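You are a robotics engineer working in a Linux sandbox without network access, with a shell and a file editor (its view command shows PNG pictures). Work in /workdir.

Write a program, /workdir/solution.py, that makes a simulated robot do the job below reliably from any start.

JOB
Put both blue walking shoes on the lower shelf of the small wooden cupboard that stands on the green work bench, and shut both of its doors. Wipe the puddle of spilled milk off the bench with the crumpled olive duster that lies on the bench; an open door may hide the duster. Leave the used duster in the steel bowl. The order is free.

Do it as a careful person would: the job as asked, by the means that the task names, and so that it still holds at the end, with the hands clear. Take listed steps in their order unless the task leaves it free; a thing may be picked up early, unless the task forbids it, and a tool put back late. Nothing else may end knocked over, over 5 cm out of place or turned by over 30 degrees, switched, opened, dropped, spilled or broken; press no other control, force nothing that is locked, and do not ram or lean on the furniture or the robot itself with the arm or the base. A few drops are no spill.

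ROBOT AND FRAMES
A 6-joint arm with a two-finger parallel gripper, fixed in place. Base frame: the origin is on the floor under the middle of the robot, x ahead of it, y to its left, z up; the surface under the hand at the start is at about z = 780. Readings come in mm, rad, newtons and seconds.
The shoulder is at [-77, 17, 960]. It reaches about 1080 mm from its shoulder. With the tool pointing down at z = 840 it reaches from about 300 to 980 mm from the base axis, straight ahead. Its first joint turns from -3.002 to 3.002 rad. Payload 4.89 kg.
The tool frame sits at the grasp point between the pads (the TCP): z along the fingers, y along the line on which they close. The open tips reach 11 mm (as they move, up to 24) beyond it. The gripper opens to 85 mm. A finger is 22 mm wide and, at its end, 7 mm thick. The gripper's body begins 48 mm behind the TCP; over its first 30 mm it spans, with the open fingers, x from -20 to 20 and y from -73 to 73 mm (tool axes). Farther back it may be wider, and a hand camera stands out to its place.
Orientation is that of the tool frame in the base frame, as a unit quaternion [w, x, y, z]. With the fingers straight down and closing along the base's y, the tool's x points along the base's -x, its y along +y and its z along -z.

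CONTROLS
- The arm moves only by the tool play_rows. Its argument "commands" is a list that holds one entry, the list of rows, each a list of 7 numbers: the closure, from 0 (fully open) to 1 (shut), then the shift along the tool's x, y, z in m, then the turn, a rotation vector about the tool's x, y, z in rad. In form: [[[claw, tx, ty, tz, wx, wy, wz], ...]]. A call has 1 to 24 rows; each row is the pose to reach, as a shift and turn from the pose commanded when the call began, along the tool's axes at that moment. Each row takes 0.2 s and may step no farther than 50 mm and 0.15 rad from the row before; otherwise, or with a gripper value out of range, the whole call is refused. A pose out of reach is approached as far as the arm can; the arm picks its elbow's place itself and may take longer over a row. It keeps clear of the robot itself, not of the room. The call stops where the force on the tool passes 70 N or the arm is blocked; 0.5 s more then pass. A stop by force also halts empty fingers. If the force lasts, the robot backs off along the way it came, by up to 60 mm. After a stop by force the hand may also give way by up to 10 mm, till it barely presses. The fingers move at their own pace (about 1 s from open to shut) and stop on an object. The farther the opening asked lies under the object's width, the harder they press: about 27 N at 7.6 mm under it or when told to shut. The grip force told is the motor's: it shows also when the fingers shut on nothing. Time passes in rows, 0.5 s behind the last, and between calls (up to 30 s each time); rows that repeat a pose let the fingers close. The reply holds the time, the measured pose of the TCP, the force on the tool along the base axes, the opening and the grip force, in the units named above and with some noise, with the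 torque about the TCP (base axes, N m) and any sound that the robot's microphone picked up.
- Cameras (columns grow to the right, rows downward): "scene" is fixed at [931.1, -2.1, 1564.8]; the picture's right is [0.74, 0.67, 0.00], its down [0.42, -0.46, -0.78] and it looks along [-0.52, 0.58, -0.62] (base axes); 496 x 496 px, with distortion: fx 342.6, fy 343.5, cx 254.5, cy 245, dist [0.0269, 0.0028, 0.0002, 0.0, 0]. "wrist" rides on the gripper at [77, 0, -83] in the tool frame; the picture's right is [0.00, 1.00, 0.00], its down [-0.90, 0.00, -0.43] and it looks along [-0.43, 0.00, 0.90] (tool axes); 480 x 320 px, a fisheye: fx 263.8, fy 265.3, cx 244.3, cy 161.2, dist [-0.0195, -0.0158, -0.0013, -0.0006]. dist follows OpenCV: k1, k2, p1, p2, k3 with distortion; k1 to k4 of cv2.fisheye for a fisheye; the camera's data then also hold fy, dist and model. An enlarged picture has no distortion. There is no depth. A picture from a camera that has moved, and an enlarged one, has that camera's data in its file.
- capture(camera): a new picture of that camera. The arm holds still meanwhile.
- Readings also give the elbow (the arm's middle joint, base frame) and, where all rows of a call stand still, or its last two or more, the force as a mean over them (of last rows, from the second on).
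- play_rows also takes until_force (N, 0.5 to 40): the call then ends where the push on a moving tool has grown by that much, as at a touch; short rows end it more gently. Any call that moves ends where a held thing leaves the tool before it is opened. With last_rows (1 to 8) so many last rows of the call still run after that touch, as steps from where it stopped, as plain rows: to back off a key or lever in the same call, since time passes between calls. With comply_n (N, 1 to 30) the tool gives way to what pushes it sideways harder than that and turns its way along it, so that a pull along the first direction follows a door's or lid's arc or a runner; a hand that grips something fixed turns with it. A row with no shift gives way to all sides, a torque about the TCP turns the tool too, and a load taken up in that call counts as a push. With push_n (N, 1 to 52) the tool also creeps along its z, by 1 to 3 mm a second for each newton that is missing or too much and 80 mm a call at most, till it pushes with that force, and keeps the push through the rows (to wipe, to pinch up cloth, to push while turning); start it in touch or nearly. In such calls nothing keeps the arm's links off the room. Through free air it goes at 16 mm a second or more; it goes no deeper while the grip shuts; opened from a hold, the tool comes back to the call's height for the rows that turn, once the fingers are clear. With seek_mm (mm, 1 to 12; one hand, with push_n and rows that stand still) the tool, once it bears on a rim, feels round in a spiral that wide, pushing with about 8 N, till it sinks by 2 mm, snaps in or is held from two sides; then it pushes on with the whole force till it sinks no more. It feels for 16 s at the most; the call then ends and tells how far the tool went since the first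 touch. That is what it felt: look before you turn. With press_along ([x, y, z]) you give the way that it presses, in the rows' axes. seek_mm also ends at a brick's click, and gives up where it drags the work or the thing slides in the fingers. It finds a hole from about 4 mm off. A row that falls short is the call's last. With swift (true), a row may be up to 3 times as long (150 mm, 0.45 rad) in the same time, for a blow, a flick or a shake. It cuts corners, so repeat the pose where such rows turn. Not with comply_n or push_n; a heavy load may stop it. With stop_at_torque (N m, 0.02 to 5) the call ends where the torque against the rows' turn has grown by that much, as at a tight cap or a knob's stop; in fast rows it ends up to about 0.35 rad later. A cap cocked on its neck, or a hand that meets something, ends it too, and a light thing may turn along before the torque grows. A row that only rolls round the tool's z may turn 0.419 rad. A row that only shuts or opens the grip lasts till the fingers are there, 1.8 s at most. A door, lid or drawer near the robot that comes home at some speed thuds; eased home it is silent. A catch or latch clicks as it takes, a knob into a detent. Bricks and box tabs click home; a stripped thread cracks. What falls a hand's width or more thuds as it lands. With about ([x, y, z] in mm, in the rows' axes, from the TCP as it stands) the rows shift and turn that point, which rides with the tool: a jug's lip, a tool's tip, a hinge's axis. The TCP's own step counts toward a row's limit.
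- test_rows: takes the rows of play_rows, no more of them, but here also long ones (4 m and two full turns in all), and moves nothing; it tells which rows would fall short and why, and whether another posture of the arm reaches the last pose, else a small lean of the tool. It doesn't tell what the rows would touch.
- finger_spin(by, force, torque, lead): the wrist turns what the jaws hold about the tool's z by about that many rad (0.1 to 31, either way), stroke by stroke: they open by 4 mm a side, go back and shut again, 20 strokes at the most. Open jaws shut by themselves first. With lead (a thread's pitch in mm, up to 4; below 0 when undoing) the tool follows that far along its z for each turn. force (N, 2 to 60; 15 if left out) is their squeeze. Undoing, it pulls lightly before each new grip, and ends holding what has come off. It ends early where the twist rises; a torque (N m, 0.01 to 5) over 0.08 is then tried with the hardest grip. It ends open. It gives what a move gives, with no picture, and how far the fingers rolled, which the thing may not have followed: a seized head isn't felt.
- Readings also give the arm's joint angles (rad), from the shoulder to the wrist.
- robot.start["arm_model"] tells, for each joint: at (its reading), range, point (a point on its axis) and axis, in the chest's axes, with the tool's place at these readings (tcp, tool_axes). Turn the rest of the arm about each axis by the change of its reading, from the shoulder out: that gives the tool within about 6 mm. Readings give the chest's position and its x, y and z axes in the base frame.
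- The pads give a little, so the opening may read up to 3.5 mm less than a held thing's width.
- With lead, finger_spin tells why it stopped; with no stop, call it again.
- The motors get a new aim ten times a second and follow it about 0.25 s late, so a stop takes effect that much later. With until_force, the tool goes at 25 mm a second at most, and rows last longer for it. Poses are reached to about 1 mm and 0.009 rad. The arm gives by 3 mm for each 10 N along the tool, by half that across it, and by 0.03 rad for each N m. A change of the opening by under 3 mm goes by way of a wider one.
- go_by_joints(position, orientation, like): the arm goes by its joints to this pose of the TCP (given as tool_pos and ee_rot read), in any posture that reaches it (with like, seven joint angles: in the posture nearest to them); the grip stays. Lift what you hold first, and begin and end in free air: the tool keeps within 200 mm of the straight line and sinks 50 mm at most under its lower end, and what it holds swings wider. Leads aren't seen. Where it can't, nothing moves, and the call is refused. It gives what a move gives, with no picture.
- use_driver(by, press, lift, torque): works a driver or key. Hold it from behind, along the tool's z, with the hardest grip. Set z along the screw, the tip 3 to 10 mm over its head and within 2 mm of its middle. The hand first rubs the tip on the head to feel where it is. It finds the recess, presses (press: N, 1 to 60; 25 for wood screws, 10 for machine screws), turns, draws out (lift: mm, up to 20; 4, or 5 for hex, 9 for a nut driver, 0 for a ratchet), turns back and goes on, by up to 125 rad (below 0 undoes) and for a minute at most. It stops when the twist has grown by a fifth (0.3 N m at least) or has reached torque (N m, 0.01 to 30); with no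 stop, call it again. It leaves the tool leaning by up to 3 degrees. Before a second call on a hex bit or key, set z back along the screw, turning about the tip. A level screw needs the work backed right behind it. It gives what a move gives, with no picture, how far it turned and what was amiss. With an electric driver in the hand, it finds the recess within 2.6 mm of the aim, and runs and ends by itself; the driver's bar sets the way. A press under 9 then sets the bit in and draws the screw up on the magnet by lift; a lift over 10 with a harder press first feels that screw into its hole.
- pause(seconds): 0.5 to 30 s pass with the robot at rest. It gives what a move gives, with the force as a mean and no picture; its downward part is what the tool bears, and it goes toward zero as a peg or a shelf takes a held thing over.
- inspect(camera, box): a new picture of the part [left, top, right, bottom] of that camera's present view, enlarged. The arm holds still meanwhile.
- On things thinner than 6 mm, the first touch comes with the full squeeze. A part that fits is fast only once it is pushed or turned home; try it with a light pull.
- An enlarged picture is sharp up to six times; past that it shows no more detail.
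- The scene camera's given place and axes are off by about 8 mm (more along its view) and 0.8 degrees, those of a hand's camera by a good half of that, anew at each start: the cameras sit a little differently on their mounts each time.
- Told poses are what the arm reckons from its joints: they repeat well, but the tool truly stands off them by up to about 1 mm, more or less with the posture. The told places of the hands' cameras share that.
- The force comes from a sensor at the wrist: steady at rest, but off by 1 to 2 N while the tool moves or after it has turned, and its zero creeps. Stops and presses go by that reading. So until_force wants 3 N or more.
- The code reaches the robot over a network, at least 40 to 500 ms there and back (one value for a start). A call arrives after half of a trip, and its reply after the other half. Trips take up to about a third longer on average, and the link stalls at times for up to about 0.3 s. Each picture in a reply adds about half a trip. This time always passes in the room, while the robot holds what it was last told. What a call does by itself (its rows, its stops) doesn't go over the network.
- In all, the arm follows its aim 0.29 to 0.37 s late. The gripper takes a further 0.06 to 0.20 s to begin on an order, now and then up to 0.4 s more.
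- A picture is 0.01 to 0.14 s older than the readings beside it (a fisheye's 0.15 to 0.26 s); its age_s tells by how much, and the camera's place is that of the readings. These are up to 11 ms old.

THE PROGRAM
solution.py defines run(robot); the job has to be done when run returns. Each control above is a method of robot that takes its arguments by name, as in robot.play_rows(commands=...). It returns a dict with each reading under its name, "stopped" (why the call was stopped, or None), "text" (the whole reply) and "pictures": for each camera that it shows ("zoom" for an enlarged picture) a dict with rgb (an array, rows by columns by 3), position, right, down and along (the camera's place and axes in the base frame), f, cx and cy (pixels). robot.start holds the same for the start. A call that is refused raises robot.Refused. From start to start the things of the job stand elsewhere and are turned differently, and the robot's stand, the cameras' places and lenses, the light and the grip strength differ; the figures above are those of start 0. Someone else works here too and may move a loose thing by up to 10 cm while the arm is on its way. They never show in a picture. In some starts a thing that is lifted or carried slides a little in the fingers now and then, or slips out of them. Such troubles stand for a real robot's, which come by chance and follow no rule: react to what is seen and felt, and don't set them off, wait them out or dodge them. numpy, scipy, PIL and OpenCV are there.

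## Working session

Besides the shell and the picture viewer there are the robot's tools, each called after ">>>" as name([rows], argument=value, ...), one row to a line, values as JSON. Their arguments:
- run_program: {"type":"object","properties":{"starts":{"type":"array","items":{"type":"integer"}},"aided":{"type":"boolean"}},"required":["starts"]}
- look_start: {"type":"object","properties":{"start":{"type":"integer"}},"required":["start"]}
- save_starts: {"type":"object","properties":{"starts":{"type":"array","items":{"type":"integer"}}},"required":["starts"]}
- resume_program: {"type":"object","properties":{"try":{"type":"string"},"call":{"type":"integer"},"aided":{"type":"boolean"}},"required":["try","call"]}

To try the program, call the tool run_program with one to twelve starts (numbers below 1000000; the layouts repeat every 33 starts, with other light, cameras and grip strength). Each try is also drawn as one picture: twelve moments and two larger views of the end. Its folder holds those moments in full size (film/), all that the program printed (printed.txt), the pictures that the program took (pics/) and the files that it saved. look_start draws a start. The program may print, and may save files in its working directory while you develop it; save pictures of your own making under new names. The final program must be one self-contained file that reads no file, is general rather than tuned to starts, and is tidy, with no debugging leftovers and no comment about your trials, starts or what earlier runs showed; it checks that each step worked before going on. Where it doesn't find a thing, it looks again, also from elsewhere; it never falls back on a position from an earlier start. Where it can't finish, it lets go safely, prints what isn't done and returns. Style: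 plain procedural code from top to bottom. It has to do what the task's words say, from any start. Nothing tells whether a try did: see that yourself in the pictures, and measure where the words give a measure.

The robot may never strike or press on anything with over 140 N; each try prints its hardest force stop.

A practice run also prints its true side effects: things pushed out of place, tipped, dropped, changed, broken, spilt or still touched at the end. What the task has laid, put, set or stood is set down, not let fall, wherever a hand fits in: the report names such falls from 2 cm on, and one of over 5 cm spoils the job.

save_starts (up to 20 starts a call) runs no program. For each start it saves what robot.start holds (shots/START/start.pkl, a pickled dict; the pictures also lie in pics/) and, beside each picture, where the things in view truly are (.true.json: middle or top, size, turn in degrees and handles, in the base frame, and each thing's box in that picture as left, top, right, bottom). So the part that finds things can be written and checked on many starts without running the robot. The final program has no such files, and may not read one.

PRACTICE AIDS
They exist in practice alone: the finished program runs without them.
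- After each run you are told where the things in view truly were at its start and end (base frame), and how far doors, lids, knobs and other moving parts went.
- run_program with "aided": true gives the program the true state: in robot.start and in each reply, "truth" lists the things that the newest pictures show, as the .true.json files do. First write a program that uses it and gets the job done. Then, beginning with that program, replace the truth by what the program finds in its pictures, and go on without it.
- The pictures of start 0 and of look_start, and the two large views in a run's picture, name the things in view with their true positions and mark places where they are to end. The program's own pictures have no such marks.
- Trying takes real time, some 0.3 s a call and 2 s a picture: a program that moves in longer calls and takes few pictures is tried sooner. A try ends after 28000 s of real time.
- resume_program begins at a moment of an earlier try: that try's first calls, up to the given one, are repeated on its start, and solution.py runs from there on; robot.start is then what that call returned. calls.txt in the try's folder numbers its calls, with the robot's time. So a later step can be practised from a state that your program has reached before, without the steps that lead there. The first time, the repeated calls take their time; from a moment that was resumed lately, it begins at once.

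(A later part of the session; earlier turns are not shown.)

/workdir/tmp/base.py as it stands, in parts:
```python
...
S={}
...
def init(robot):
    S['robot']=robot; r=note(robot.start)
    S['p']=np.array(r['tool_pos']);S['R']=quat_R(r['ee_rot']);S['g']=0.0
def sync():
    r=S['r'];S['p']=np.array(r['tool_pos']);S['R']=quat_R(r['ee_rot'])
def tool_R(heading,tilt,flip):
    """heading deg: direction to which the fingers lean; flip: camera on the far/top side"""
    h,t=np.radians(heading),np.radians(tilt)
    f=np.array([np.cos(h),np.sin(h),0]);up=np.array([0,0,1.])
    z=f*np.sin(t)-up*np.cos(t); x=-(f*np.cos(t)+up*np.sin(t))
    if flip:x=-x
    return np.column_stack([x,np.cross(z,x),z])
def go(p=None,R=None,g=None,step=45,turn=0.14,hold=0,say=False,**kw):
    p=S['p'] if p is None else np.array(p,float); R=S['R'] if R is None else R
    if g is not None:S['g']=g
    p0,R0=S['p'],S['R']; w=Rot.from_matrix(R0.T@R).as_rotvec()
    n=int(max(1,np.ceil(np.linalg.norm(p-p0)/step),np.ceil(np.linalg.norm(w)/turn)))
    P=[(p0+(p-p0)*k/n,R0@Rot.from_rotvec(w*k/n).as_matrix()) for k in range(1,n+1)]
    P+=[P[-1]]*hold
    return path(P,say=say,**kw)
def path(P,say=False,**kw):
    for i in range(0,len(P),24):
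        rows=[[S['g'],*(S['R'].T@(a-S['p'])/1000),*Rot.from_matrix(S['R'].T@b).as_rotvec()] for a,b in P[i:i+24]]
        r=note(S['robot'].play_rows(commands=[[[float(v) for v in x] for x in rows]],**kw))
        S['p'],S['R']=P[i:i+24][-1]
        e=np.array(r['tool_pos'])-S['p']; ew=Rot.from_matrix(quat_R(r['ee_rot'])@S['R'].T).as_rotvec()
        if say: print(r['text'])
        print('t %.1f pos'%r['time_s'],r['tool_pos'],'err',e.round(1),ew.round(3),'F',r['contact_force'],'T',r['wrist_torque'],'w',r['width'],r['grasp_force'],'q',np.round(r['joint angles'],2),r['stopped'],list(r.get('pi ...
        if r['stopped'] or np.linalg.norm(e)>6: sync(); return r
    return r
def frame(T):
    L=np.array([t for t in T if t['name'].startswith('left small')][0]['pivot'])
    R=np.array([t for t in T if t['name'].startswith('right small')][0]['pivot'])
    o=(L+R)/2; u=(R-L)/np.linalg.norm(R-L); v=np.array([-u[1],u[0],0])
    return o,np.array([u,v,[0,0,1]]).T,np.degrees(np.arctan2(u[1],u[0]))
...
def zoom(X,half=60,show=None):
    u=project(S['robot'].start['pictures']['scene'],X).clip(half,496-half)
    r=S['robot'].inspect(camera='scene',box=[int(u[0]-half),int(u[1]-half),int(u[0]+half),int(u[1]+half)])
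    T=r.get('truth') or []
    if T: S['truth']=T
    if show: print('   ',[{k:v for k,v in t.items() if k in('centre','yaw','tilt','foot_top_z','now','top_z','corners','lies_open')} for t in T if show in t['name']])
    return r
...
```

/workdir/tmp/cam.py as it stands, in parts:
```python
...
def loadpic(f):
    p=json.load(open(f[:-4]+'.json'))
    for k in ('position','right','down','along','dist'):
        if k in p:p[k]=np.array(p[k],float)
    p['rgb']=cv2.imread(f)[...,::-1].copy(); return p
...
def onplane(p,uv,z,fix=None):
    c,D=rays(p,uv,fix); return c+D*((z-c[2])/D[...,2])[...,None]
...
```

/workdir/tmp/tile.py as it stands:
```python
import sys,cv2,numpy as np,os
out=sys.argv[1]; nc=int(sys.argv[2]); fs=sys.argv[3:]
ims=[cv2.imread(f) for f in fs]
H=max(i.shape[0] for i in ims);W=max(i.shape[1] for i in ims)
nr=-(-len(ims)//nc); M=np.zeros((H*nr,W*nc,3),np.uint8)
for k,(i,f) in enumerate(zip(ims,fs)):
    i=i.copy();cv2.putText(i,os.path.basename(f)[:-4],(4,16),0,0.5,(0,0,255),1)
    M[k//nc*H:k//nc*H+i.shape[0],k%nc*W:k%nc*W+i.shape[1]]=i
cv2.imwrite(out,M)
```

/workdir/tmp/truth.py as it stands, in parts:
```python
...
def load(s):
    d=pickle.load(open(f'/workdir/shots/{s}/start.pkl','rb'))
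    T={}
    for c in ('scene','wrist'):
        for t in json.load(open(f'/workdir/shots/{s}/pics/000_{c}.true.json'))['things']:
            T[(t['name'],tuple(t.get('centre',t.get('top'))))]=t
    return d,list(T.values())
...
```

View /workdir/tmp/a.png

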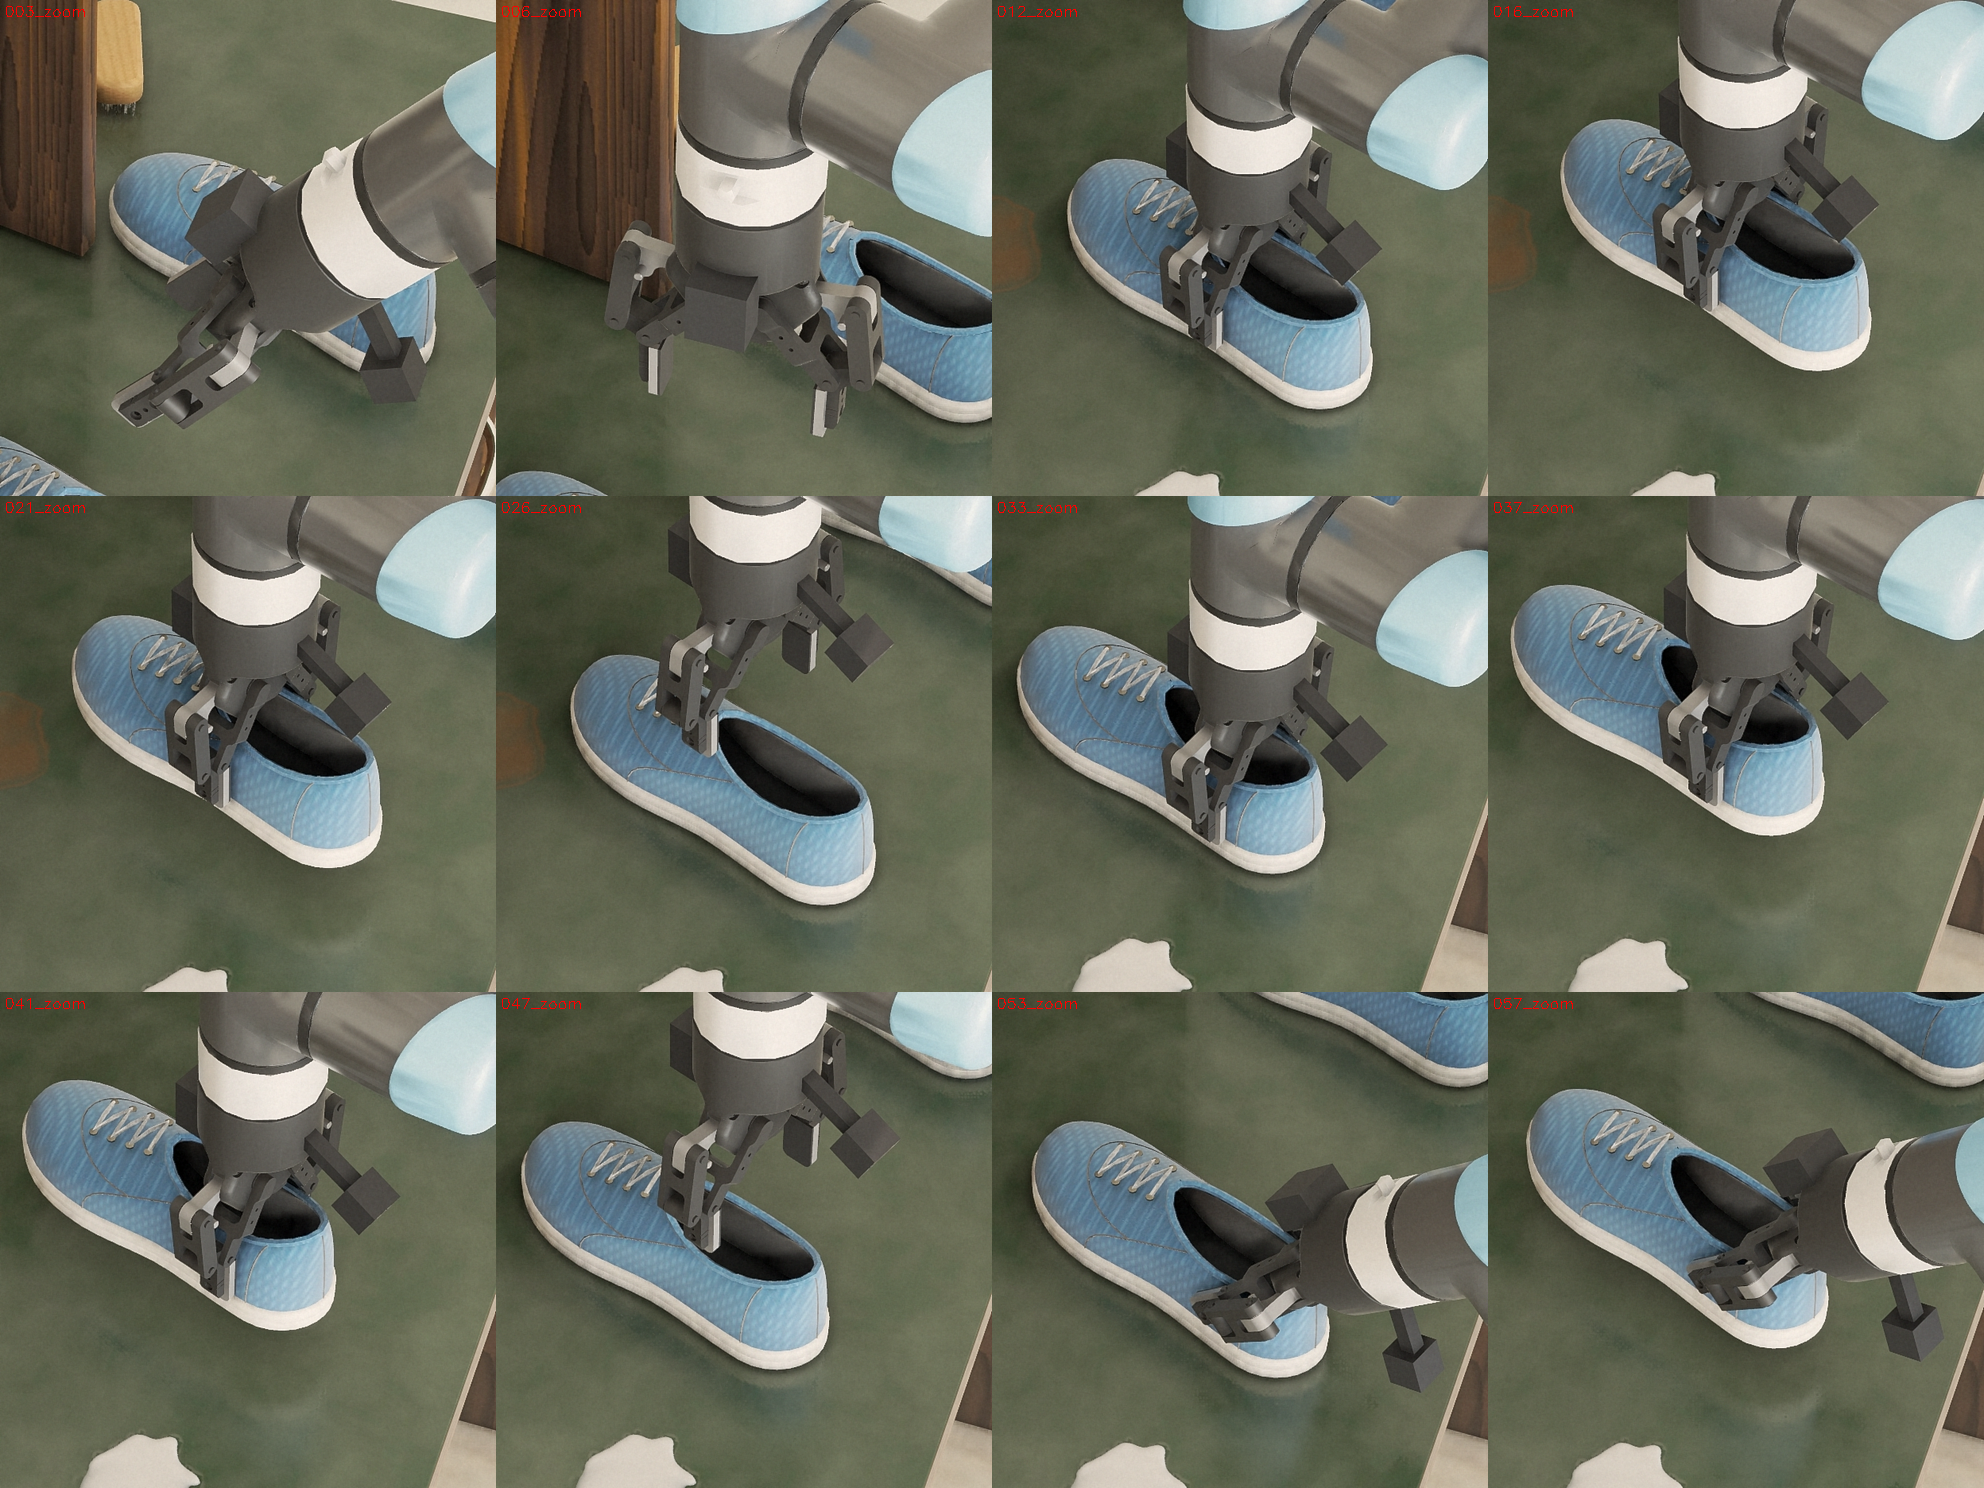

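```bash
cd /workdir; grep -E "^(t |---|\[|    \[)" runs/005_start3/printed.txt | sed -e "s/, {'centre': \[537.*//" | cut -c1-250 | sed -n '52,58p'; grep -E "^t (32.6|86.1)" runs/005_start3/printed.txt; grep -A16 "time_s: 32.6" runs/005_start3/printed.txt | head -8;  python3 tmp/tile.py tmp/a.png 4 $(ls runs/005_start3/pics/*zoom.png | tail -6 | head -2) $(ls runs/005_start3/pics/*wrist.png | tail -4 | sed -n '1p;3p')
```

```text
--- -95 45 42
t 92.0 pos [487.8, 0.2, 911.7] err [-0.4  0.6 -0.3] [-0.006 -0.007 -0.002] F [-0.1, -0.1, 0.0] T [0.01, -0.02, 0.03] w 85.2 0.0 q [-0.24  0.12  0.    2.7   3.6   1.7   0.12] None [] 
t 94.2 pos [487.9, 0.1, 821.7] err [-0.3  0.5 -0.3] [-0.007 -0.005 -0.004] F [-0.4, 0.3, -0.2] T [-0.05, -0.06, -0.03] w 85.2 0.0 q [-0.24  0.62  0.    2.71  4.11  1.7   0.13] None [] 
[-0.4, 0.3, -0.1]
t 98.7 pos [487.8, 0.2, 821.8] err [-0.4  0.6 -0.2] [-0.007 -0.005 -0.004] F [-0.3, 0.4, -0.1] T [-0.06, -0.06, -0.02] w 0.0 29.2 q [-0.24  0.62  0.    2.71  4.11  1.7   0.13] None [] 
    [{'centre': [615.0, -110.0, 819.0], 'yaw': -26.0, 'tilt': 0, 'foot_top_z': [780.0, 858.0]}
t 101.1 pos [487.6, -0.0, 862.3] err [-0.6  0.4  0.3] [-0.007 -0.007 -0.004] F [-0.2, -0.2, -0.2] T [0.01, -0.05, 0.04] w 0.0 28.7 q [-0.24  0.39  0.    2.72  3.89  1.7   0.13] None [] 
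t 32.6 pos [557.8, -17.3, 813.4] err [ 0.6  0.5 11.4] [ 0.004 -0.003 -0.   ] F [0.3, 0.0, -1.2] T [0.0, 0.14, -0.01] w 68.4 35.2 q [-0.31  0.32  0.    2.15  2.48  1.57  0.08] stopped in row 5: the force on the tool changed by as much as was asked; the commanded pose now lies on the row's line, as far along as the tool got [] 
t 86.1 pos [515.4, -9.1, 827.9] err [-2.2 -1.2 17.9] [ 0.001 -0.002  0.007] F [2.1, -1.7, -2.5] T [0.07, -0.07, -0.01] w 62.4 34.6 q [-0.3   0.53  0.    2.66  3.95  1.61  0.06] stopped in row 4: the force on the tool changed by as much as was asked; the commanded pose now lies on the row's line, as far along as the tool got [] 
time_s: 32.6
tool_pos: [557.8, -17.3, 813.4]
ee_rot: [0.001, 0.191, 0.982, 0.002]
contact_force: [0.3, 0.0, -1.2]
wrist_torque: [0.0, 0.14, -0.01]
width: 68.4
grasp_force: 35.2
joint angles: [-0.309, 0.325, 0.0, 2.149, 2.475, 1.567, 0.075]
```

View /workdir/tmp/a.png

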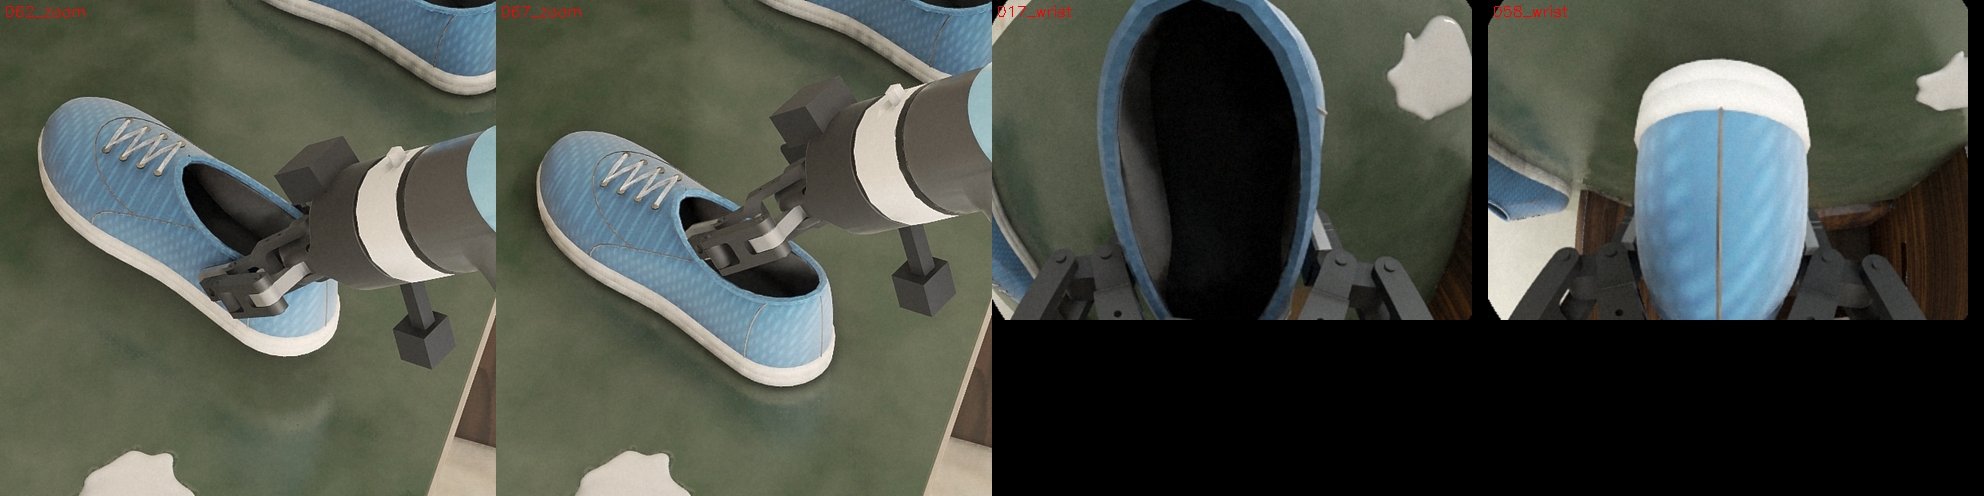

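```bash
cd /workdir; sed -i "s/r\['stopped'\],list(r.get('pictures',{})),r.get('sound',''))/(r['stopped'] or '')[:90],[l for l in r['text'].split('\\\\n') if l.split(':')[0] not in ('time_s','tool_pos','ee_rot','contact_force','wrist_torque','width','grasp_force','joint angles','elbow','chest position','chest axes') and not l.startswith('joints allow') and not l.startswith('stopped')],[k for k in r if k not in S['robot'].start and not k.startswith('joints allow')])/" tmp/base.py
cat tmp/base.py > solution.py; cat >> solution.py <<'E'
def run(robot):
    init(robot)
    T=robot.start['truth']
    o,A,yaw=frame(T)
    W=lambda u,v,z:o+A@np.array([u,v,z])
    Z=np.array([0,0,1.])
    def tip(side,a,r,off,h,z=1100,t=55):
        a=np.radians(a); d=np.array([-side*np.cos(a),-np.sin(a)]); n=np.array([side*np.sin(a),-np.cos(a)])
        q=np.array([side*270,0])+d*r+n*(9+off); R=tool_R(yaw+h,t,False)
        return W(q[0],q[1],z)-R[:,2]*22,R
    go(W(0,-420,1120),tool_R(yaw+90,45,False),1.0)
    for side,a0 in ((1,80),(-1,95)):
        p,R=tip(side,a0,330,35,90); go(p,R)
        p,R=tip(side,a0,248,30,90); go(p,R)
        zoom(p,80,'door')
        for a1,a2 in ((a0,50),(50,20),(20,8)):
            path([tip(side,a,248,5,90) for a in np.linspace(a1,a2,10)])
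            zoom(S['p'],80,'door')
        p,R=tip(side,-4,248,0,90); go(p,R,step=4,until_force=10)
        print(A.T@(S['r']['tool_pos']-o+R[:,2]*22))
        zoom(S['p'],80,'door')
        p,R=tip(side,0,248,60,90); go(p,R)
        go(W(0,-420,1120),tool_R(yaw+90,45,False)); robot.capture(camera='wrist')
        zoom(W(0,0,1000),120,'door')
    d=[t for t in T if 'duster' in t['name']][0]; c=np.array(d['centre']);c[2]=780
    R=tool_R(yaw+100,0,False)
    go(c+Z*200,R,0.0); robot.capture(camera='wrist')
    go(c+Z*60); go(c+Z*15,step=8,until_force=8)
    zoom(c,50,'duster')
    go(c+Z*27); go(g=1.0,hold=3)
    zoom(c,50,'duster'); robot.capture(camera='wrist')
    go(c+Z*180,step=25)
    zoom(c+Z*80,50,'duster'); robot.capture(camera='wrist')
    go(W(-270,-410,960)); robot.capture(camera='wrist')
    zoom(S['p']-Z*80,50,'duster')
E
```

```text
(no output)
```

>>> run_program(starts=[3], aided=true)

```text
start 3: the program ran to its end; ended at 86 s after 46 calls; force stops 0; side effects: bench rag is still touched; bench rag was laid on the spill, not wiped over it; picture: runs/006_start3/film.png
truly, at the start (base frame, mm): walking shoe middle [585.0, -29.0, 819.0], turned -22.0 degrees; small cupboard lower shelf top [1125.0, -80.0, 798.0], turned -90.0 degrees; walking shoe middle [537.0, -319.0, 819.0], turned -22.0 degrees; left small cupboard door middle [794.0, 202.0, 1002.0], turned to 95.0 degrees (shut 0.0, open 112.0); right small cupboard door middle [795.0, -327.0, 1002.0], turned to 80.0 degrees (shut 0.0, open 112.0); olive duster middle [756.0, 334.0, 793.0], its own corners [[818.0, 396.0, 781.0], [699.0, 375.0, 782.0], [699.0, 305.0, 782.0], [820.0, 299.0, 782.0]], 36% lying open; steel water bowl middle [453.0, 424.0, 813.0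], turned -79.0 degrees
truly, at the end (base frame, mm): walking shoe middle [585.0, -29.0, 819.0], turned -22.0 degrees; walking shoe middle [537.0, -319.0, 819.0], turned -22.0 degrees; left small cupboard door middle [924.0, 59.0, 1002.0], turned to -0.0 degrees (shut 0.0, open 112.0); right small cupboard door middle [924.0, -219.0, 1002.0], turned to -0.0 degrees (shut 0.0, open 112.0); olive duster middle [510.0, 185.0, 922.0], its own corners [[544.0, 248.0, 900.0], [493.0, 213.0, 874.0], [460.0, 121.0, 854.0], [573.0, 168.0, 901.0]], 20% lying open; steel water bowl middle [453.0, 424.0, 813.0], turned -79.0 degrees; tie of the olive duster middle [565.0, 193.0, 864.0]; middle bench drawer middle [556.0, 220.0, 662.0], slid to 0.0 (shut 0.0, open 330.0); school shoe middle [771.0, 475.0, 815.0], turned 4.0 degrees
truly, parts that move: left small cupboard door turns from 0 (shut) to 112 (open) degrees: 95 at the start, -0 to 95 on the way, -0 at the end; right small cupboard door turns from 0 (shut) to 112 (open) degrees: 80 at the start, -0 to 80 on the way, -0 at the end; middle bench drawer slides from 0 (shut) to 330 (open) mm: 0 at the start, 0 to 0 on the way, 0 at the end
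 0.1 q [0.27 0.7  0.   1.03 1.73 1.57 0.1 ]  [] []
t 63.8 pos [759.6, 334.0, 839.7] err [ 3.6  0.  -0.3] [-0.002 -0.004 -0.006] F [-0.6, 1.3, 0.3] T [-0.18, -0.1, -0.05] w 85.2 0.1 q [0.27 0.82 0.   1.2  2.02 1.57 0.1 ]  [] []
t 66.8 pos [759.8, 333.9, 795.1] err [ 3.8 -0.1  0.1] [-0.002 -0.004 -0.006] F [-0.2, 0.0, -0.2] T [-0.04, -0.04, 0.02] w 85.2 0.1 q [0.27 0.87 0.   1.23 2.1  1.57 0.1 ]  [] []
    [{'centre': [756.0, 334.0, 791.0], 'corners': [[821.0, 298.0, 782.0], [822.0, 396.0, 781.0], [699.0, 375.0, 781.0], [721.0, 274.0, 785.0]], 'top_z': 820.0, 'lies_open': 0.38}, {'centre': [856.0, 330.0, 782.0], 'corners': [[874.0, 341.0, 782.0], [830.0, 348.0, 782.0], [827.0, 326.0, 782.0], [869.0, 312.0, 782.0]], 'top_z': 782.0}]
t 68.8 pos [759.4, 333.8, 806.5] err [ 3.4 -0.2 -0.5] [-0.002 -0.004 -0.006] F [-0.2, -0.2, -0.7] T [0.01, -0.04, 0.0] w 85.2 0.1 q [0.27 0.85 0.   1.23 2.08 1.57 0.1 ]  [] []
t 76.4 pos [759.5, 333.9, 806.8] err [ 3.5 -0.1 -0.2] [-0.002 -0.004 -0.006] F [-0.4, -0.1, 0.8] T [0.01, -0.07, -0.02] w 4.8 9.6 q [0.27 0.85 0.   1.23 2.08 1.57 0.1 ]  ['mean force: [-0.51, -0.16, -0.12]'] ['mean force']
    [{'centre': [755.0, 326.0, 791.0], 'corners': [[821.0, 298.0, 782.0], [811.0, 393.0, 781.0], [687.0, 343.0, 801.0], [689.0, 281.0, 782.0]], 'top_z': 820.0, 'lies_open': 0.32}, {'centre': [856.0, 330.0, 782.0], 'corners': [[875.0, 342.0, 782.0], [830.0, 347.0, 782.0], [827.0, 325.0, 782.0], [869.0, 312.0, 782.0]], 'top_z': 782.0}]
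t 80.3 pos [759.2, 334.2, 959.1] err [ 3.2  0.2 -0.9] [-0.002 -0.004 -0.006] F [-0.4, 0.1, -0.7] T [-0.01, -0.06, 0.0] w 4.8 9.7 q [0.27 0.72 0.   1.06 1.78 1.57 0.1 ]  [] []
    [{'centre': [752.0, 328.0, 924.0], 'corners': [[815.0, 310.0, 903.0], [793.0, 390.0, 902.0], [679.0, 309.0, 901.0], [686.0, 265.0, 882.0]], 'top_z': 967.0, 'lies_open': 0.2}, {'centre': [808.0, 336.0, 867.0], 'corners': [[813.0, 371.0, 872.0], [813.0, 371.0, 872.0], [805.0, 315.0, 871.0], [805.0, 315.0, 871.0]], 'top_z': 907.0}]
t 84.5 pos [516.6, 190.8, 958.2] err [ 2.6  0.8 -1.8] [ 0.001 -0.006 -0.006] F [0.1, 0.4, -0.6] T [-0.07, 0.01, 0.0] w 4.8 9.5 q [ 0.12  0.07  0.    1.99  2.06  1.57 -0.04]  [] []
    [{'centre': [510.0, 185.0, 922.0], 'corners': [[573.0, 168.0, 901.0], [544.0, 248.0, 900.0], [438.0, 165.0, 900.0], [446.0, 122.0, 879.0]], 'top_z': 966.0, 'lies_open': 0.2}, {'centre': [562.0, 192.0, 863.0], 'corners': [[598.0, 194.0, 867.0], [598.0, 194.0, 867.0], [541.0, 191.0, 868.0], [541.0, 191.0, 868.0]], 'top_z': 904.0}]
```

```bash
cd /workdir; grep -E "^(t |---|\[|    \[)" runs/006_start3/printed.txt | sed -e 's/ T \[[^]]*\]//' -e "s/'centre': \[[^]]*\], //g" | cut -c1-230 | head -36; python3 tmp/tile.py tmp/a.png 4 $(ls runs/006_start3/pics/*zoom.png | sed -n '1p;5p;7p;12,16p') $(ls runs/006_start3/pics/*wrist.png | tail -5 | sed -n '1,2p;4,5p')
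```

```text
t 2.1 pos [504.1, -79.4, 1119.6] err [ 0.1  0.6 -0.4] [-0.001 -0.005  0.002] F [1.4, -1.1, -0.3] w 0.0 27.6 q [-0.78 -0.52  0.    2.34  2.45  1.05 -0.61]  [] []
t 5.3 pos [573.6, -335.7, 1112.3] err [ 0.2  0.3 -0.3] [-0.002 -0.     0.004] F [1.2, -1.1, -0.3] w 0.0 27.8 q [-1.11  0.03  0.    2.04  2.63  0.74 -0.87]  [] []
t 7.9 pos [655.2, -345.5, 1112.4] err [ 0.2 -0.2 -0.2] [-0.002 -0.     0.004] F [1.2, -1.0, -0.4] w 0.0 27.6 q [-0.97  0.21  0.    1.86  2.74  0.83 -0.7 ]  [] []
    [{'now': 95.0}, {'now': 80.0}]
t 11.8 pos [707.0, -202.0, 1112.5] err [-0.  -0.7 -0.1] [-0.004 -0.     0.003] F [1.0, -1.9, -0.5] w 0.0 27.5 q [-0.7   0.16  0.    1.95  2.94  1.02 -0.45]  [] []
    [{'now': 95.0}, {'now': 49.2}]
t 15.6 pos [807.8, -122.0, 1112.5] err [-0.2 -0.3 -0.1] [-0.002  0.001  0.004] F [0.5, -1.1, -0.2] w 0.0 27.9 q [-0.46  0.34  0.    1.73  2.98  1.2  -0.28]  [] []
    [{'now': 95.0}, {'now': 19.1}]
t 19.5 pos [857.5, -106.4, 1112.4] err [-0.1 -0.  -0.2] [-0.002  0.001  0.004] F [1.4, -1.2, -0.4] w 0.0 27.8 q [-0.4   0.44  0.    1.59  2.95  1.25 -0.24]  [] []
    [{'now': 95.0}, {'now': 7.3}]
t 23.4 pos [889.1, -103.7, 1112.7] err [-25.2  -1.7   0.1] [-0.004 -0.     0.003] F [-1.4, -0.3, -0.2] w 0.0 26.4 q [-0.37  0.51  0.    1.48  2.92  1.26 -0.22] stopped in row 11: the force on the tool changed by as much as was ask
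[  23.7         -16.87865503 1100.0813184 ]
    [{'now': 95.0}, {'now': -0.0}]
t 25.7 pos [836.9, -102.0, 1112.1] err [-0.1  0.  -0.5] [ 0.005 -0.002 -0.004] F [-0.4, -0.1, 0.0] w 0.0 28.1 q [-0.4   0.4   0.    1.66  2.97  1.24 -0.23]  [] []
t 28.4 pos [504.6, -79.3, 1119.7] err [ 0.6  0.7 -0.3] [ 0.005 -0.003 -0.007] F [-0.3, 0.3, -0.3] w 0.0 28.1 q [-0.78 -0.52  0.    2.34  2.45  1.05 -0.6 ]  [] []
    [{'now': 95.0}, {'now': -0.0}]
t 32.5 pos [581.5, 263.6, 1113.9] err [0.4 1.  1.3] [ 0.004 -0.     0.   ] F [0.1, 0.0, 0.2] w 0.0 27.7 q [0.36 0.01 0.   2.13 3.07 1.86 0.22]  [] []
t 34.2 pos [663.4, 250.8, 1114.1] err [1.1 0.3 1.5] [ 0.005  0.001 -0.002] F [-0.2, 0.4, 0.8] w 0.0 27.6 q [0.27 0.16 0.   1.97 3.07 1.78 0.16]  [] []
    [{'now': 95.0}, {'now': -0.0}]
t 38.1 pos [708.0, 41.2, 1113.3] err [ 1.  -0.1  0.7] [ 0.006 -0.     0.001] F [-0.2, 0.2, 0.1] w 0.0 27.3 q [-0.21  0.1   0.    2.04  3.09  1.39 -0.12]  [] []
    [{'now': 47.6}, {'now': -0.0}]
t 42.1 pos [808.9, -38.6, 1113.0] err [ 0.9 -0.3  0.4] [0.006 0.001 0.001] F [-0.5, -0.2, 0.0] w 0.0 27.7 q [-0.32  0.32  0.    1.76  3.02  1.31 -0.18]  [] []
    [{'now': 18.8}, {'now': -0.0}]
t 46.0 pos [858.3, -53.9, 1112.9] err [ 0.7 -0.3  0.3] [ 0.006 -0.     0.001] F [-0.7, 0.3, 0.4] w 0.0 27.4 q [-0.32  0.43  0.    1.6   2.97  1.31 -0.18]  [] []
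    [{'now': 7.1}, {'now': -0.0}]
t 50.1 pos [889.0, -56.4, 1112.2] err [-25.3   1.6  -0.4] [0.006 0.004 0.001] F [-0.7, 0.0, -0.1] w 0.0 25.6 q [-0.3   0.5   0.    1.5   2.93  1.32 -0.18] stopped in row 11: the force on the tool changed by as much as was asked; t
[ -23.6         -16.97865503 1099.5813184 ]
    [{'now': -0.0}, {'now': -0.0}]
t 52.3 pos [837.2, -57.9, 1112.7] err [0.2 0.1 0.1] [-0.    -0.005  0.   ] F [0.4, -0.3, -0.4] w 0.0 28.1 q [-0.33  0.39  0.    1.67  3.    1.3  -0.2 ]  [] []
t 55.0 pos [504.7, -78.0, 1118.8] err [ 0.7  2.  -1.2] [ 0.002 -0.009  0.001] F [0.3, 0.4, -0.5] w 0.0 27.9 q [-0.78 -0.52  0.    2.35  2.46  1.04 -0.6 ]  [] []
    [{'now': -0.0}, {'now': -0.0}]
t 61.0 pos [759.0, 334.0, 979.6] err [ 3.   0.  -0.4] [-0.002 -0.004 -0.006] F [-1.3, 1.3, -0.3] w 85.2 0.1 q [0.27 0.7  0.   1.03 1.73 1.57 0.1 ]  [] []
t 63.8 pos [759.6, 334.0, 839.7] err [ 3.6  0.  -0.3] [-0.002 -0.004 -0.006] F [-0.6, 1.3, 0.3] w 85.2 0.1 q [0.27 0.82 0.   1.2  2.02 1.57 0.1 ]  [] []
t 66.8 pos [759.8, 333.9, 795.1] err [ 3.8 -0.1  0.1] [-0.002 -0.004 -0.006] F [-0.2, 0.0, -0.2] w 85.2 0.1 q [0.27 0.87 0.   1.23 2.1  1.57 0.1 ]  [] []
    [{'corners': [[821.0, 298.0, 782.0], [822.0, 396.0, 781.0], [699.0, 375.0, 781.0], [721.0, 274.0, 785.0]], 'top_z': 820.0, 'lies_open': 0.38}, {'corners': [[874.0, 341.0, 782.0], [830.0, 348.0, 782.0], [827.0, 326.0, 782.0], [
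t 68.8 pos [759.4, 333.8, 806.5] err [ 3.4 -0.2 -0.5] [-0.002 -0.004 -0.006] F [-0.2, -0.2, -0.7] w 85.2 0.1 q [0.27 0.85 0.   1.23 2.08 1.57 0.1 ]  [] []
```

View /workdir/tmp/a.png

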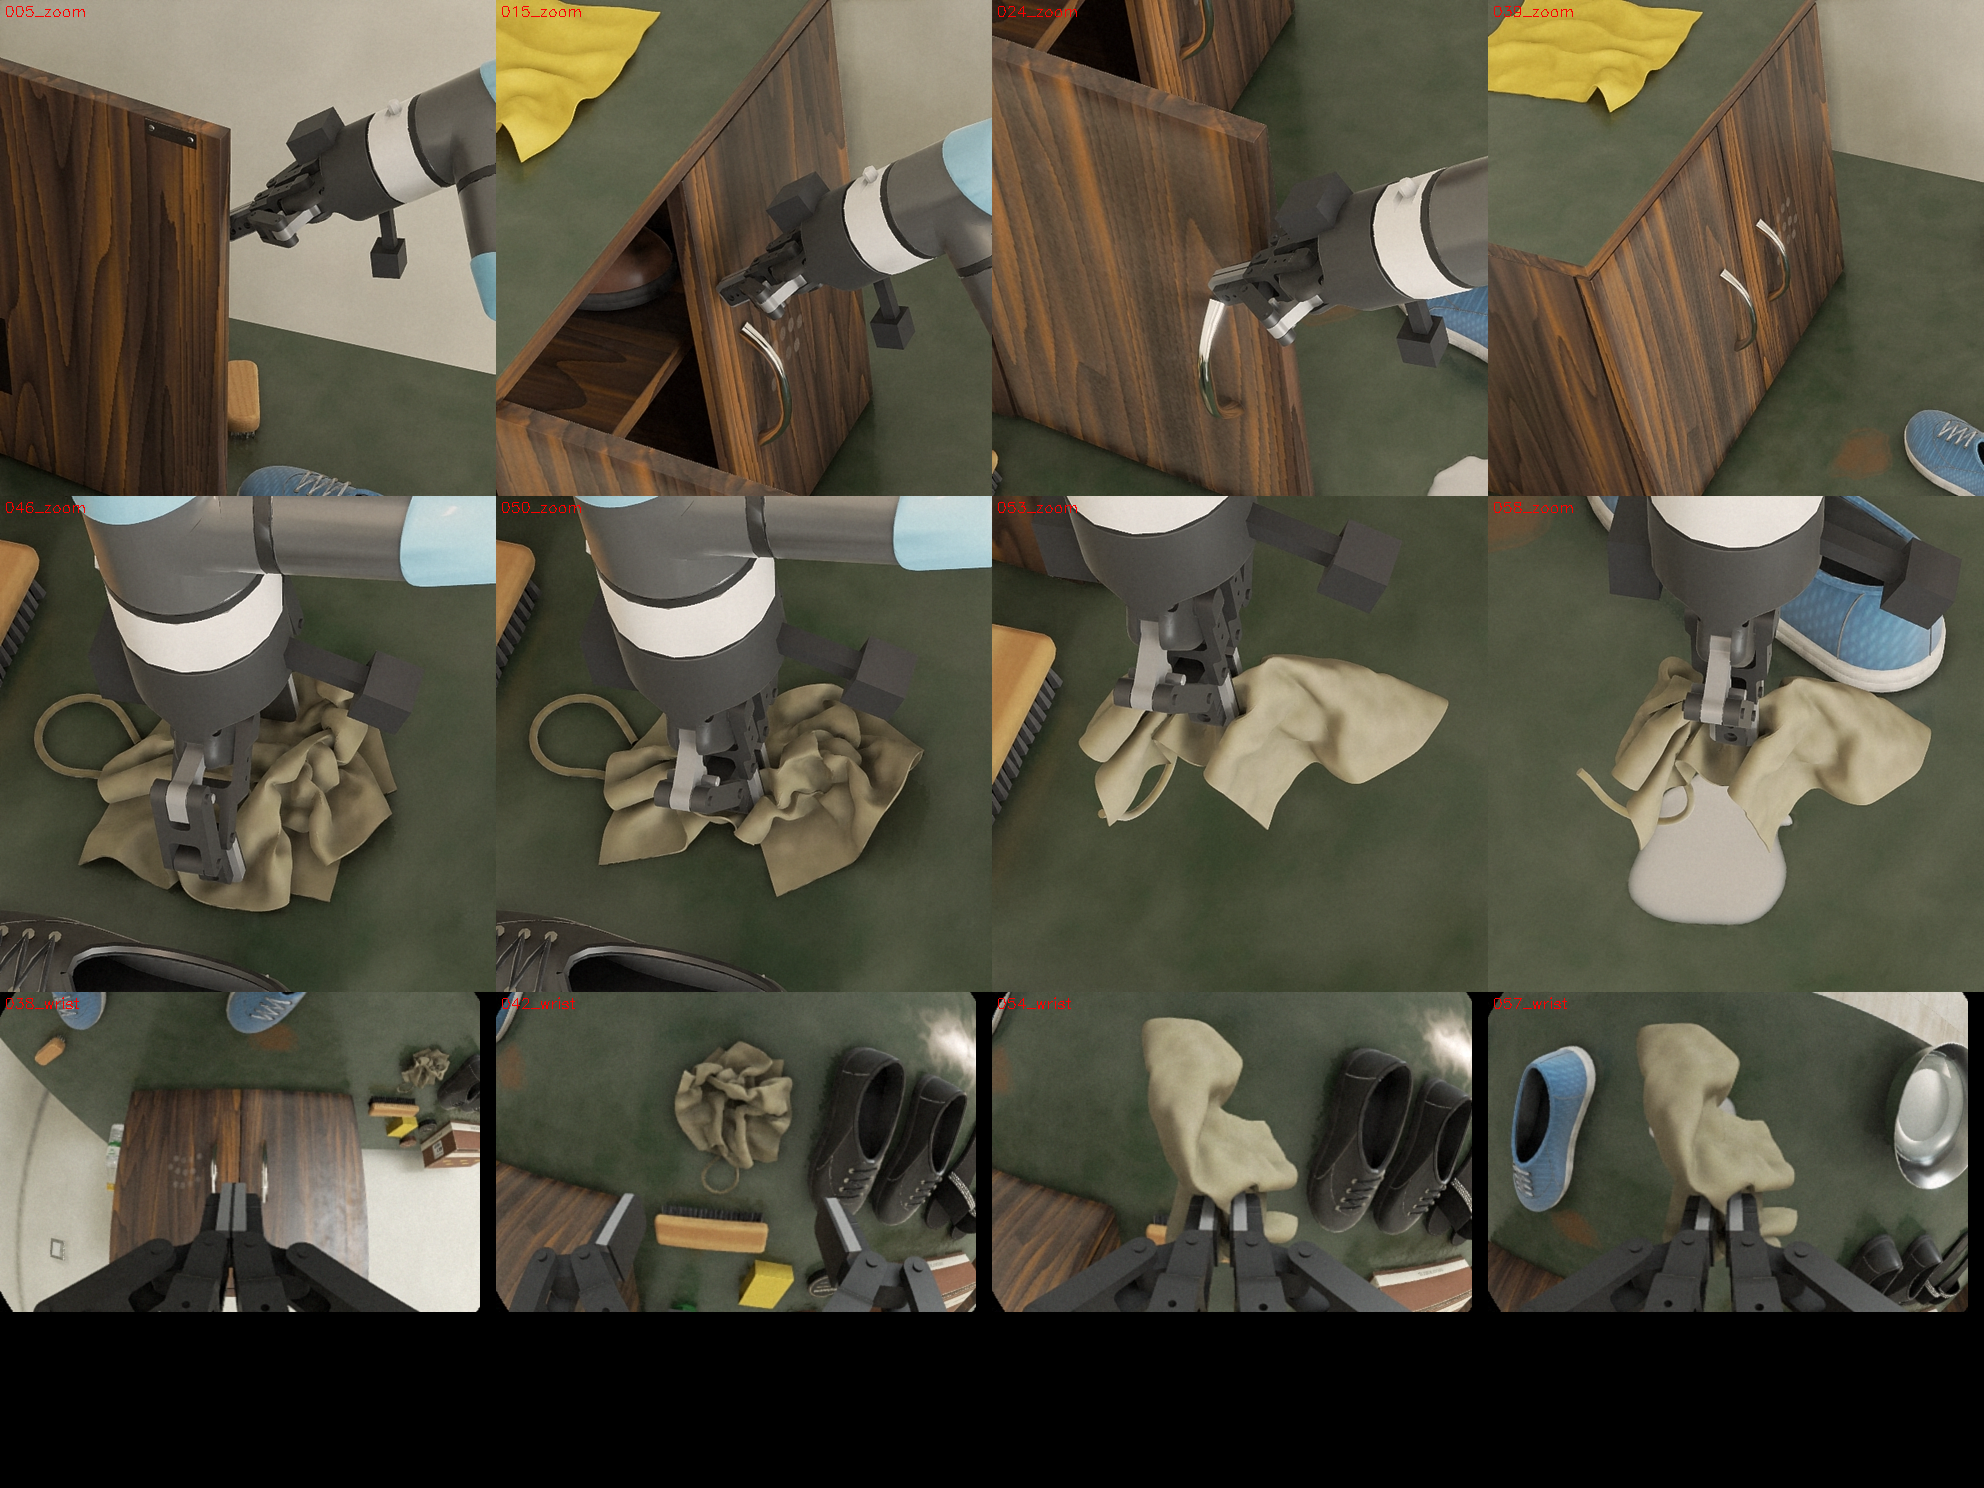

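```bash
cd /workdir; grep -E "^t (23.4|50.1)" runs/006_start3/printed.txt | cut -c150-; tail -3 runs/006_start3/calls.txt; python3 - <<'E'
import sys; sys.path.insert(0,'tmp')
from cam import *
import truth
fix=np.load('tmp/fix3.npy'); d,T=truth.load(3); o,A=truth.frame(T)
p=loadpic('runs/004_start3/pics/026_wrist.png')
X=onplane(p,np.array([[322,125],[388,125],[355,95],[355,156],[355,126]]),781,fix); print(X.round(),((X-o)@A.T).round())
E
cat tmp/base.py > solution.py; cat >> solution.py <<'E'
def run(robot):
    init(robot); S['g']=1.0
    o=np.array([924,-80,0.]);yaw=-90;A=Rot.from_euler('z',yaw,degrees=True).as_matrix()
    W=lambda u,v,z:o+A@np.array([u,v,z])
    Z=np.array([0,0,1.])
    r=robot.capture(camera='scene'); robot.start['pictures']=r['pictures']
    R=tool_R(yaw+90,0,False)
    c=W(-250,-400,780)
    go(c+Z*160+A@[0,70,0],R); go(c+Z*50+A@[0,70,0],step=25)
    zoom(c,50,'duster')
    go(c+Z*15+A@[0,70,0],step=8,until_force=4)
    zoom(c,50,'duster')
    h=S['p'][2]-780
    go(c+Z*h+A@[0,-60,0],step=15,push_n=4); sync()
    zoom(c,50,'duster')
    go(c+Z*h+A@[0,70,0],step=15,push_n=4); sync()
    go(c+Z*h+A@[0,150,0],step=15,push_n=4); sync()
    zoom(c,50,'duster')
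    go(S['p']+Z*150,step=25)
    zoom(c,50,'duster'); robot.capture(camera='wrist')
E
```

```text
1  0.    1.48  2.92  1.26 -0.22] stopped in row 11: the force on the tool changed by as much as was asked; the commanded po ['heard: click'] ['heard', 'stopped in row 11']
    1.5   2.93  1.32 -0.18] stopped in row 11: the force on the tool changed by as much as was asked; the commanded po ['heard: click'] ['heard', 'stopped in row 11']
44 84.5 s play_rows
45 85.0 s capture
46 85.7 s inspect
[[523. 111. 781.]
 [556. 209. 781.]
 [501. 174. 781.]
 [578. 141. 781.]
 [540. 156. 781.]] [[-191. -401.  781.]
 [-289. -368.  781.]
 [-254. -423.  781.]
 [-221. -346.  781.]
 [-236. -384.  781.]]
```

>>> resume_program(try="006_start3", call=46, aided=true)

```text
start 3: the program ran to its end; ended at 108 s after 14 calls; force stops 0; side effects: bench rag is still touched; picture: runs/007_start3/film.png
truly, at the start (base frame, mm): walking shoe middle [585.0, -29.0, 819.0], turned -22.0 degrees; small cupboard lower shelf top [1125.0, -80.0, 798.0], turned -90.0 degrees; walking shoe middle [537.0, -319.0, 819.0], turned -22.0 degrees; left small cupboard door middle [794.0, 202.0, 1002.0], turned to 95.0 degrees (shut 0.0, open 112.0); right small cupboard door middle [795.0, -327.0, 1002.0], turned to 80.0 degrees (shut 0.0, open 112.0); olive duster middle [756.0, 334.0, 793.0], its own corners [[818.0, 396.0, 781.0], [699.0, 375.0, 782.0], [699.0, 305.0, 782.0], [820.0, 299.0, 782.0]], 36% lying open; steel water bowl middle [453.0, 424.0, 813.0], turned -79.0 degrees
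truly, at the end (base frame, mm): walking shoe middle [585.0, -29.0, 819.0], turned -22.0 degrees; walking shoe middle [537.0, -319.0, 819.0], turned -22.0 degrees; left small cupboard door middle [924.0, 59.0, 1002.0], turned to -0.0 degrees (shut 0.0, open 112.0); right small cupboard door middle [924.0, -219.0, 1002.0], turned to -0.0 degrees (shut 0.0, open 112.0); olive duster middle [667.0, 167.0, 913.0], its own corners [[703.0, 214.0, 887.0], [644.0, 195.0, 863.0], [617.0, 144.0, 828.0], [696.0, 133.0, 888.0]], 15% lying open; steel water bowl middle [453.0, 424.0, 813.0], turned -79.0 degrees; tie of the olive duster middle [712.0, 153.0, 855.0]; middle bench drawer middle [556.0, 220.0, 662.0], slid to 0.0 (shut 0.0, open 330.0); dark shoe brush middle [930.0, 330.0, 799.0], turned -84.0 degrees; school shoe middle [771.0, 475.0, 815.0], turned 4.0 degrees
truly, parts that move: left small cupboard door turns from 0 (shut) to 112 (open) degrees: 95 at the start, -0 to 95 on the way, -0 at the end; right small cupboard door turns from 0 (shut) to 112 (open) degrees: 80 at the start, -0 to 80 on the way, -0 at the end; middle bench drawer slides from 0 (shut) to 330 (open) mm: 0 at the start, 0 to 0 on the way, 0 at the end
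_open': 0.25}, {'centre': [642.0, 174.0, 782.0], 'corners': [[659.0, 164.0, 784.0], [649.0, 196.0, 782.0], [625.0, 186.0, 782.0], [640.0, 145.0, 782.0]], 'top_z': 785.0}]
t 93.3 pos [594.7, 170.2, 806.7] err [ 0.7  0.2 11.7] [-0.002  0.002  0.004] F [-0.1, 0.1, 1.5] T [-0.01, -0.04, 0.02] w 4.8 9.4 q [0.07 0.45 0.   1.96 2.42 1.57 0.06] stopped in row 5: the force on the tool changed by as much as was asked; the commanded pos [] ['stopped in row 5']
    [{'centre': [588.0, 163.0, 792.0], 'corners': [[659.0, 123.0, 781.0], [638.0, 224.0, 784.0], [521.0, 156.0, 781.0], [538.0, 98.0, 781.0]], 'top_z': 828.0, 'lies_open': 0.26}, {'centre': [645.0, 175.0, 782.0], 'corners': [[664.0, 150.0, 782.0], [655.0, 194.0, 782.0], [626.0, 188.0, 782.0], [639.0, 145.0, 782.0]], 'top_z': 782.0}]
t 97.0 pos [464.1, 169.8, 806.1] err [ 0.1 -0.2 -0.6] [ 0.    -0.008  0.002] F [3.0, 1.0, 5.2] T [-0.02, -0.01, 0.0] w 4.8 9.8 q [0.09 0.23 0.   2.32 2.56 1.57 0.08]  [] []
    [{'centre': [472.0, 160.0, 790.0], 'corners': [[537.0, 131.0, 781.0], [525.0, 215.0, 785.0], [437.0, 203.0, 782.0], [446.0, 118.0, 795.0]], 'top_z': 822.0, 'lies_open': 0.23}, {'centre': [519.0, 172.0, 784.0], 'corners': [[537.0, 147.0, 791.0], [532.0, 190.0, 782.0], [502.0, 185.0, 782.0], [508.0, 141.0, 782.0]], 'top_z': 791.0}]
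t 100.5 pos [593.2, 169.8, 806.1] err [-0.8 -0.2 -0.6] [-0.     0.012 -0.   ] F [-1.8, 0.7, 2.4] T [-0.13, -0.05, 0.03] w 4.8 9.2 q [0.07 0.45 0.   1.97 2.41 1.57 0.06]  [] []
t 102.9 pos [674.0, 169.6, 806.2] err [ 0.  -0.4 -0.5] [ 0.    -0.002  0.   ] F [-1.9, 0.9, 2.6] T [-0.13, -0.04, 0.02] w 4.8 10.2 q [0.06 0.59 0.   1.73 2.31 1.57 0.05]  [] []
    [{'centre': [656.0, 164.0, 790.0], 'corners': [[726.0, 141.0, 786.0], [722.0, 222.0, 781.0], [578.0, 198.0, 781.0], [574.0, 115.0, 783.0]], 'top_z': 822.0, 'lies_open': 0.28}, {'centre': [718.0, 165.0, 783.0], 'corners': [[733.0, 181.0, 782.0], [708.0, 185.0, 782.0], [699.0, 141.0, 789.0], [718.0, 136.0, 782.0]], 'top_z': 789.0}]
t 105.9 pos [673.6, 169.5, 955.5] err [-0.4 -0.1 -0.7] [ 0.    -0.004  0.   ] F [0.1, 0.5, -0.9] T [-0.06, -0.01, 0.02] w 4.8 10.0 q [0.06 0.39 0.   1.58 1.98 1.57 0.05]  [] []
    [{'centre': [667.0, 167.0, 914.0], 'corners': [[724.0, 195.0, 921.0], [633.0, 191.0, 875.0], [613.0, 144.0, 833.0], [696.0, 132.0, 888.0]], 'top_z': 959.0, 'lies_open': 0.14}, {'centre': [711.0, 150.0, 855.0], 'corners': [[732.0, 180.0, 858.0], [732.0, 180.0, 858.0], [699.0, 133.0, 860.0], [700.0, 133.0, 856.0]], 'top_z': 896.0}]
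```

```bash
cd /workdir; ls runs runs/007_start3/pics | head -40; python3 tmp/tile.py tmp/a.png 3 $(ls runs/007_start3/pics/*zoom.png | tail -5) $(ls runs/007_start3/pics/*wrist.png | tail -1)
```

```text
runs:
002_start1
004_start3
005_start3
006_start3
007_start3

runs/007_start3/pics:
059_zoom.json
059_zoom.png
060_scene.json
060_scene.png
063_zoom.json
063_zoom.png
066_zoom.json
066_zoom.png
068_zoom.json
068_zoom.png
072_zoom.json
072_zoom.png
075_zoom.json
075_zoom.png
076_wrist.json
076_wrist.png
```

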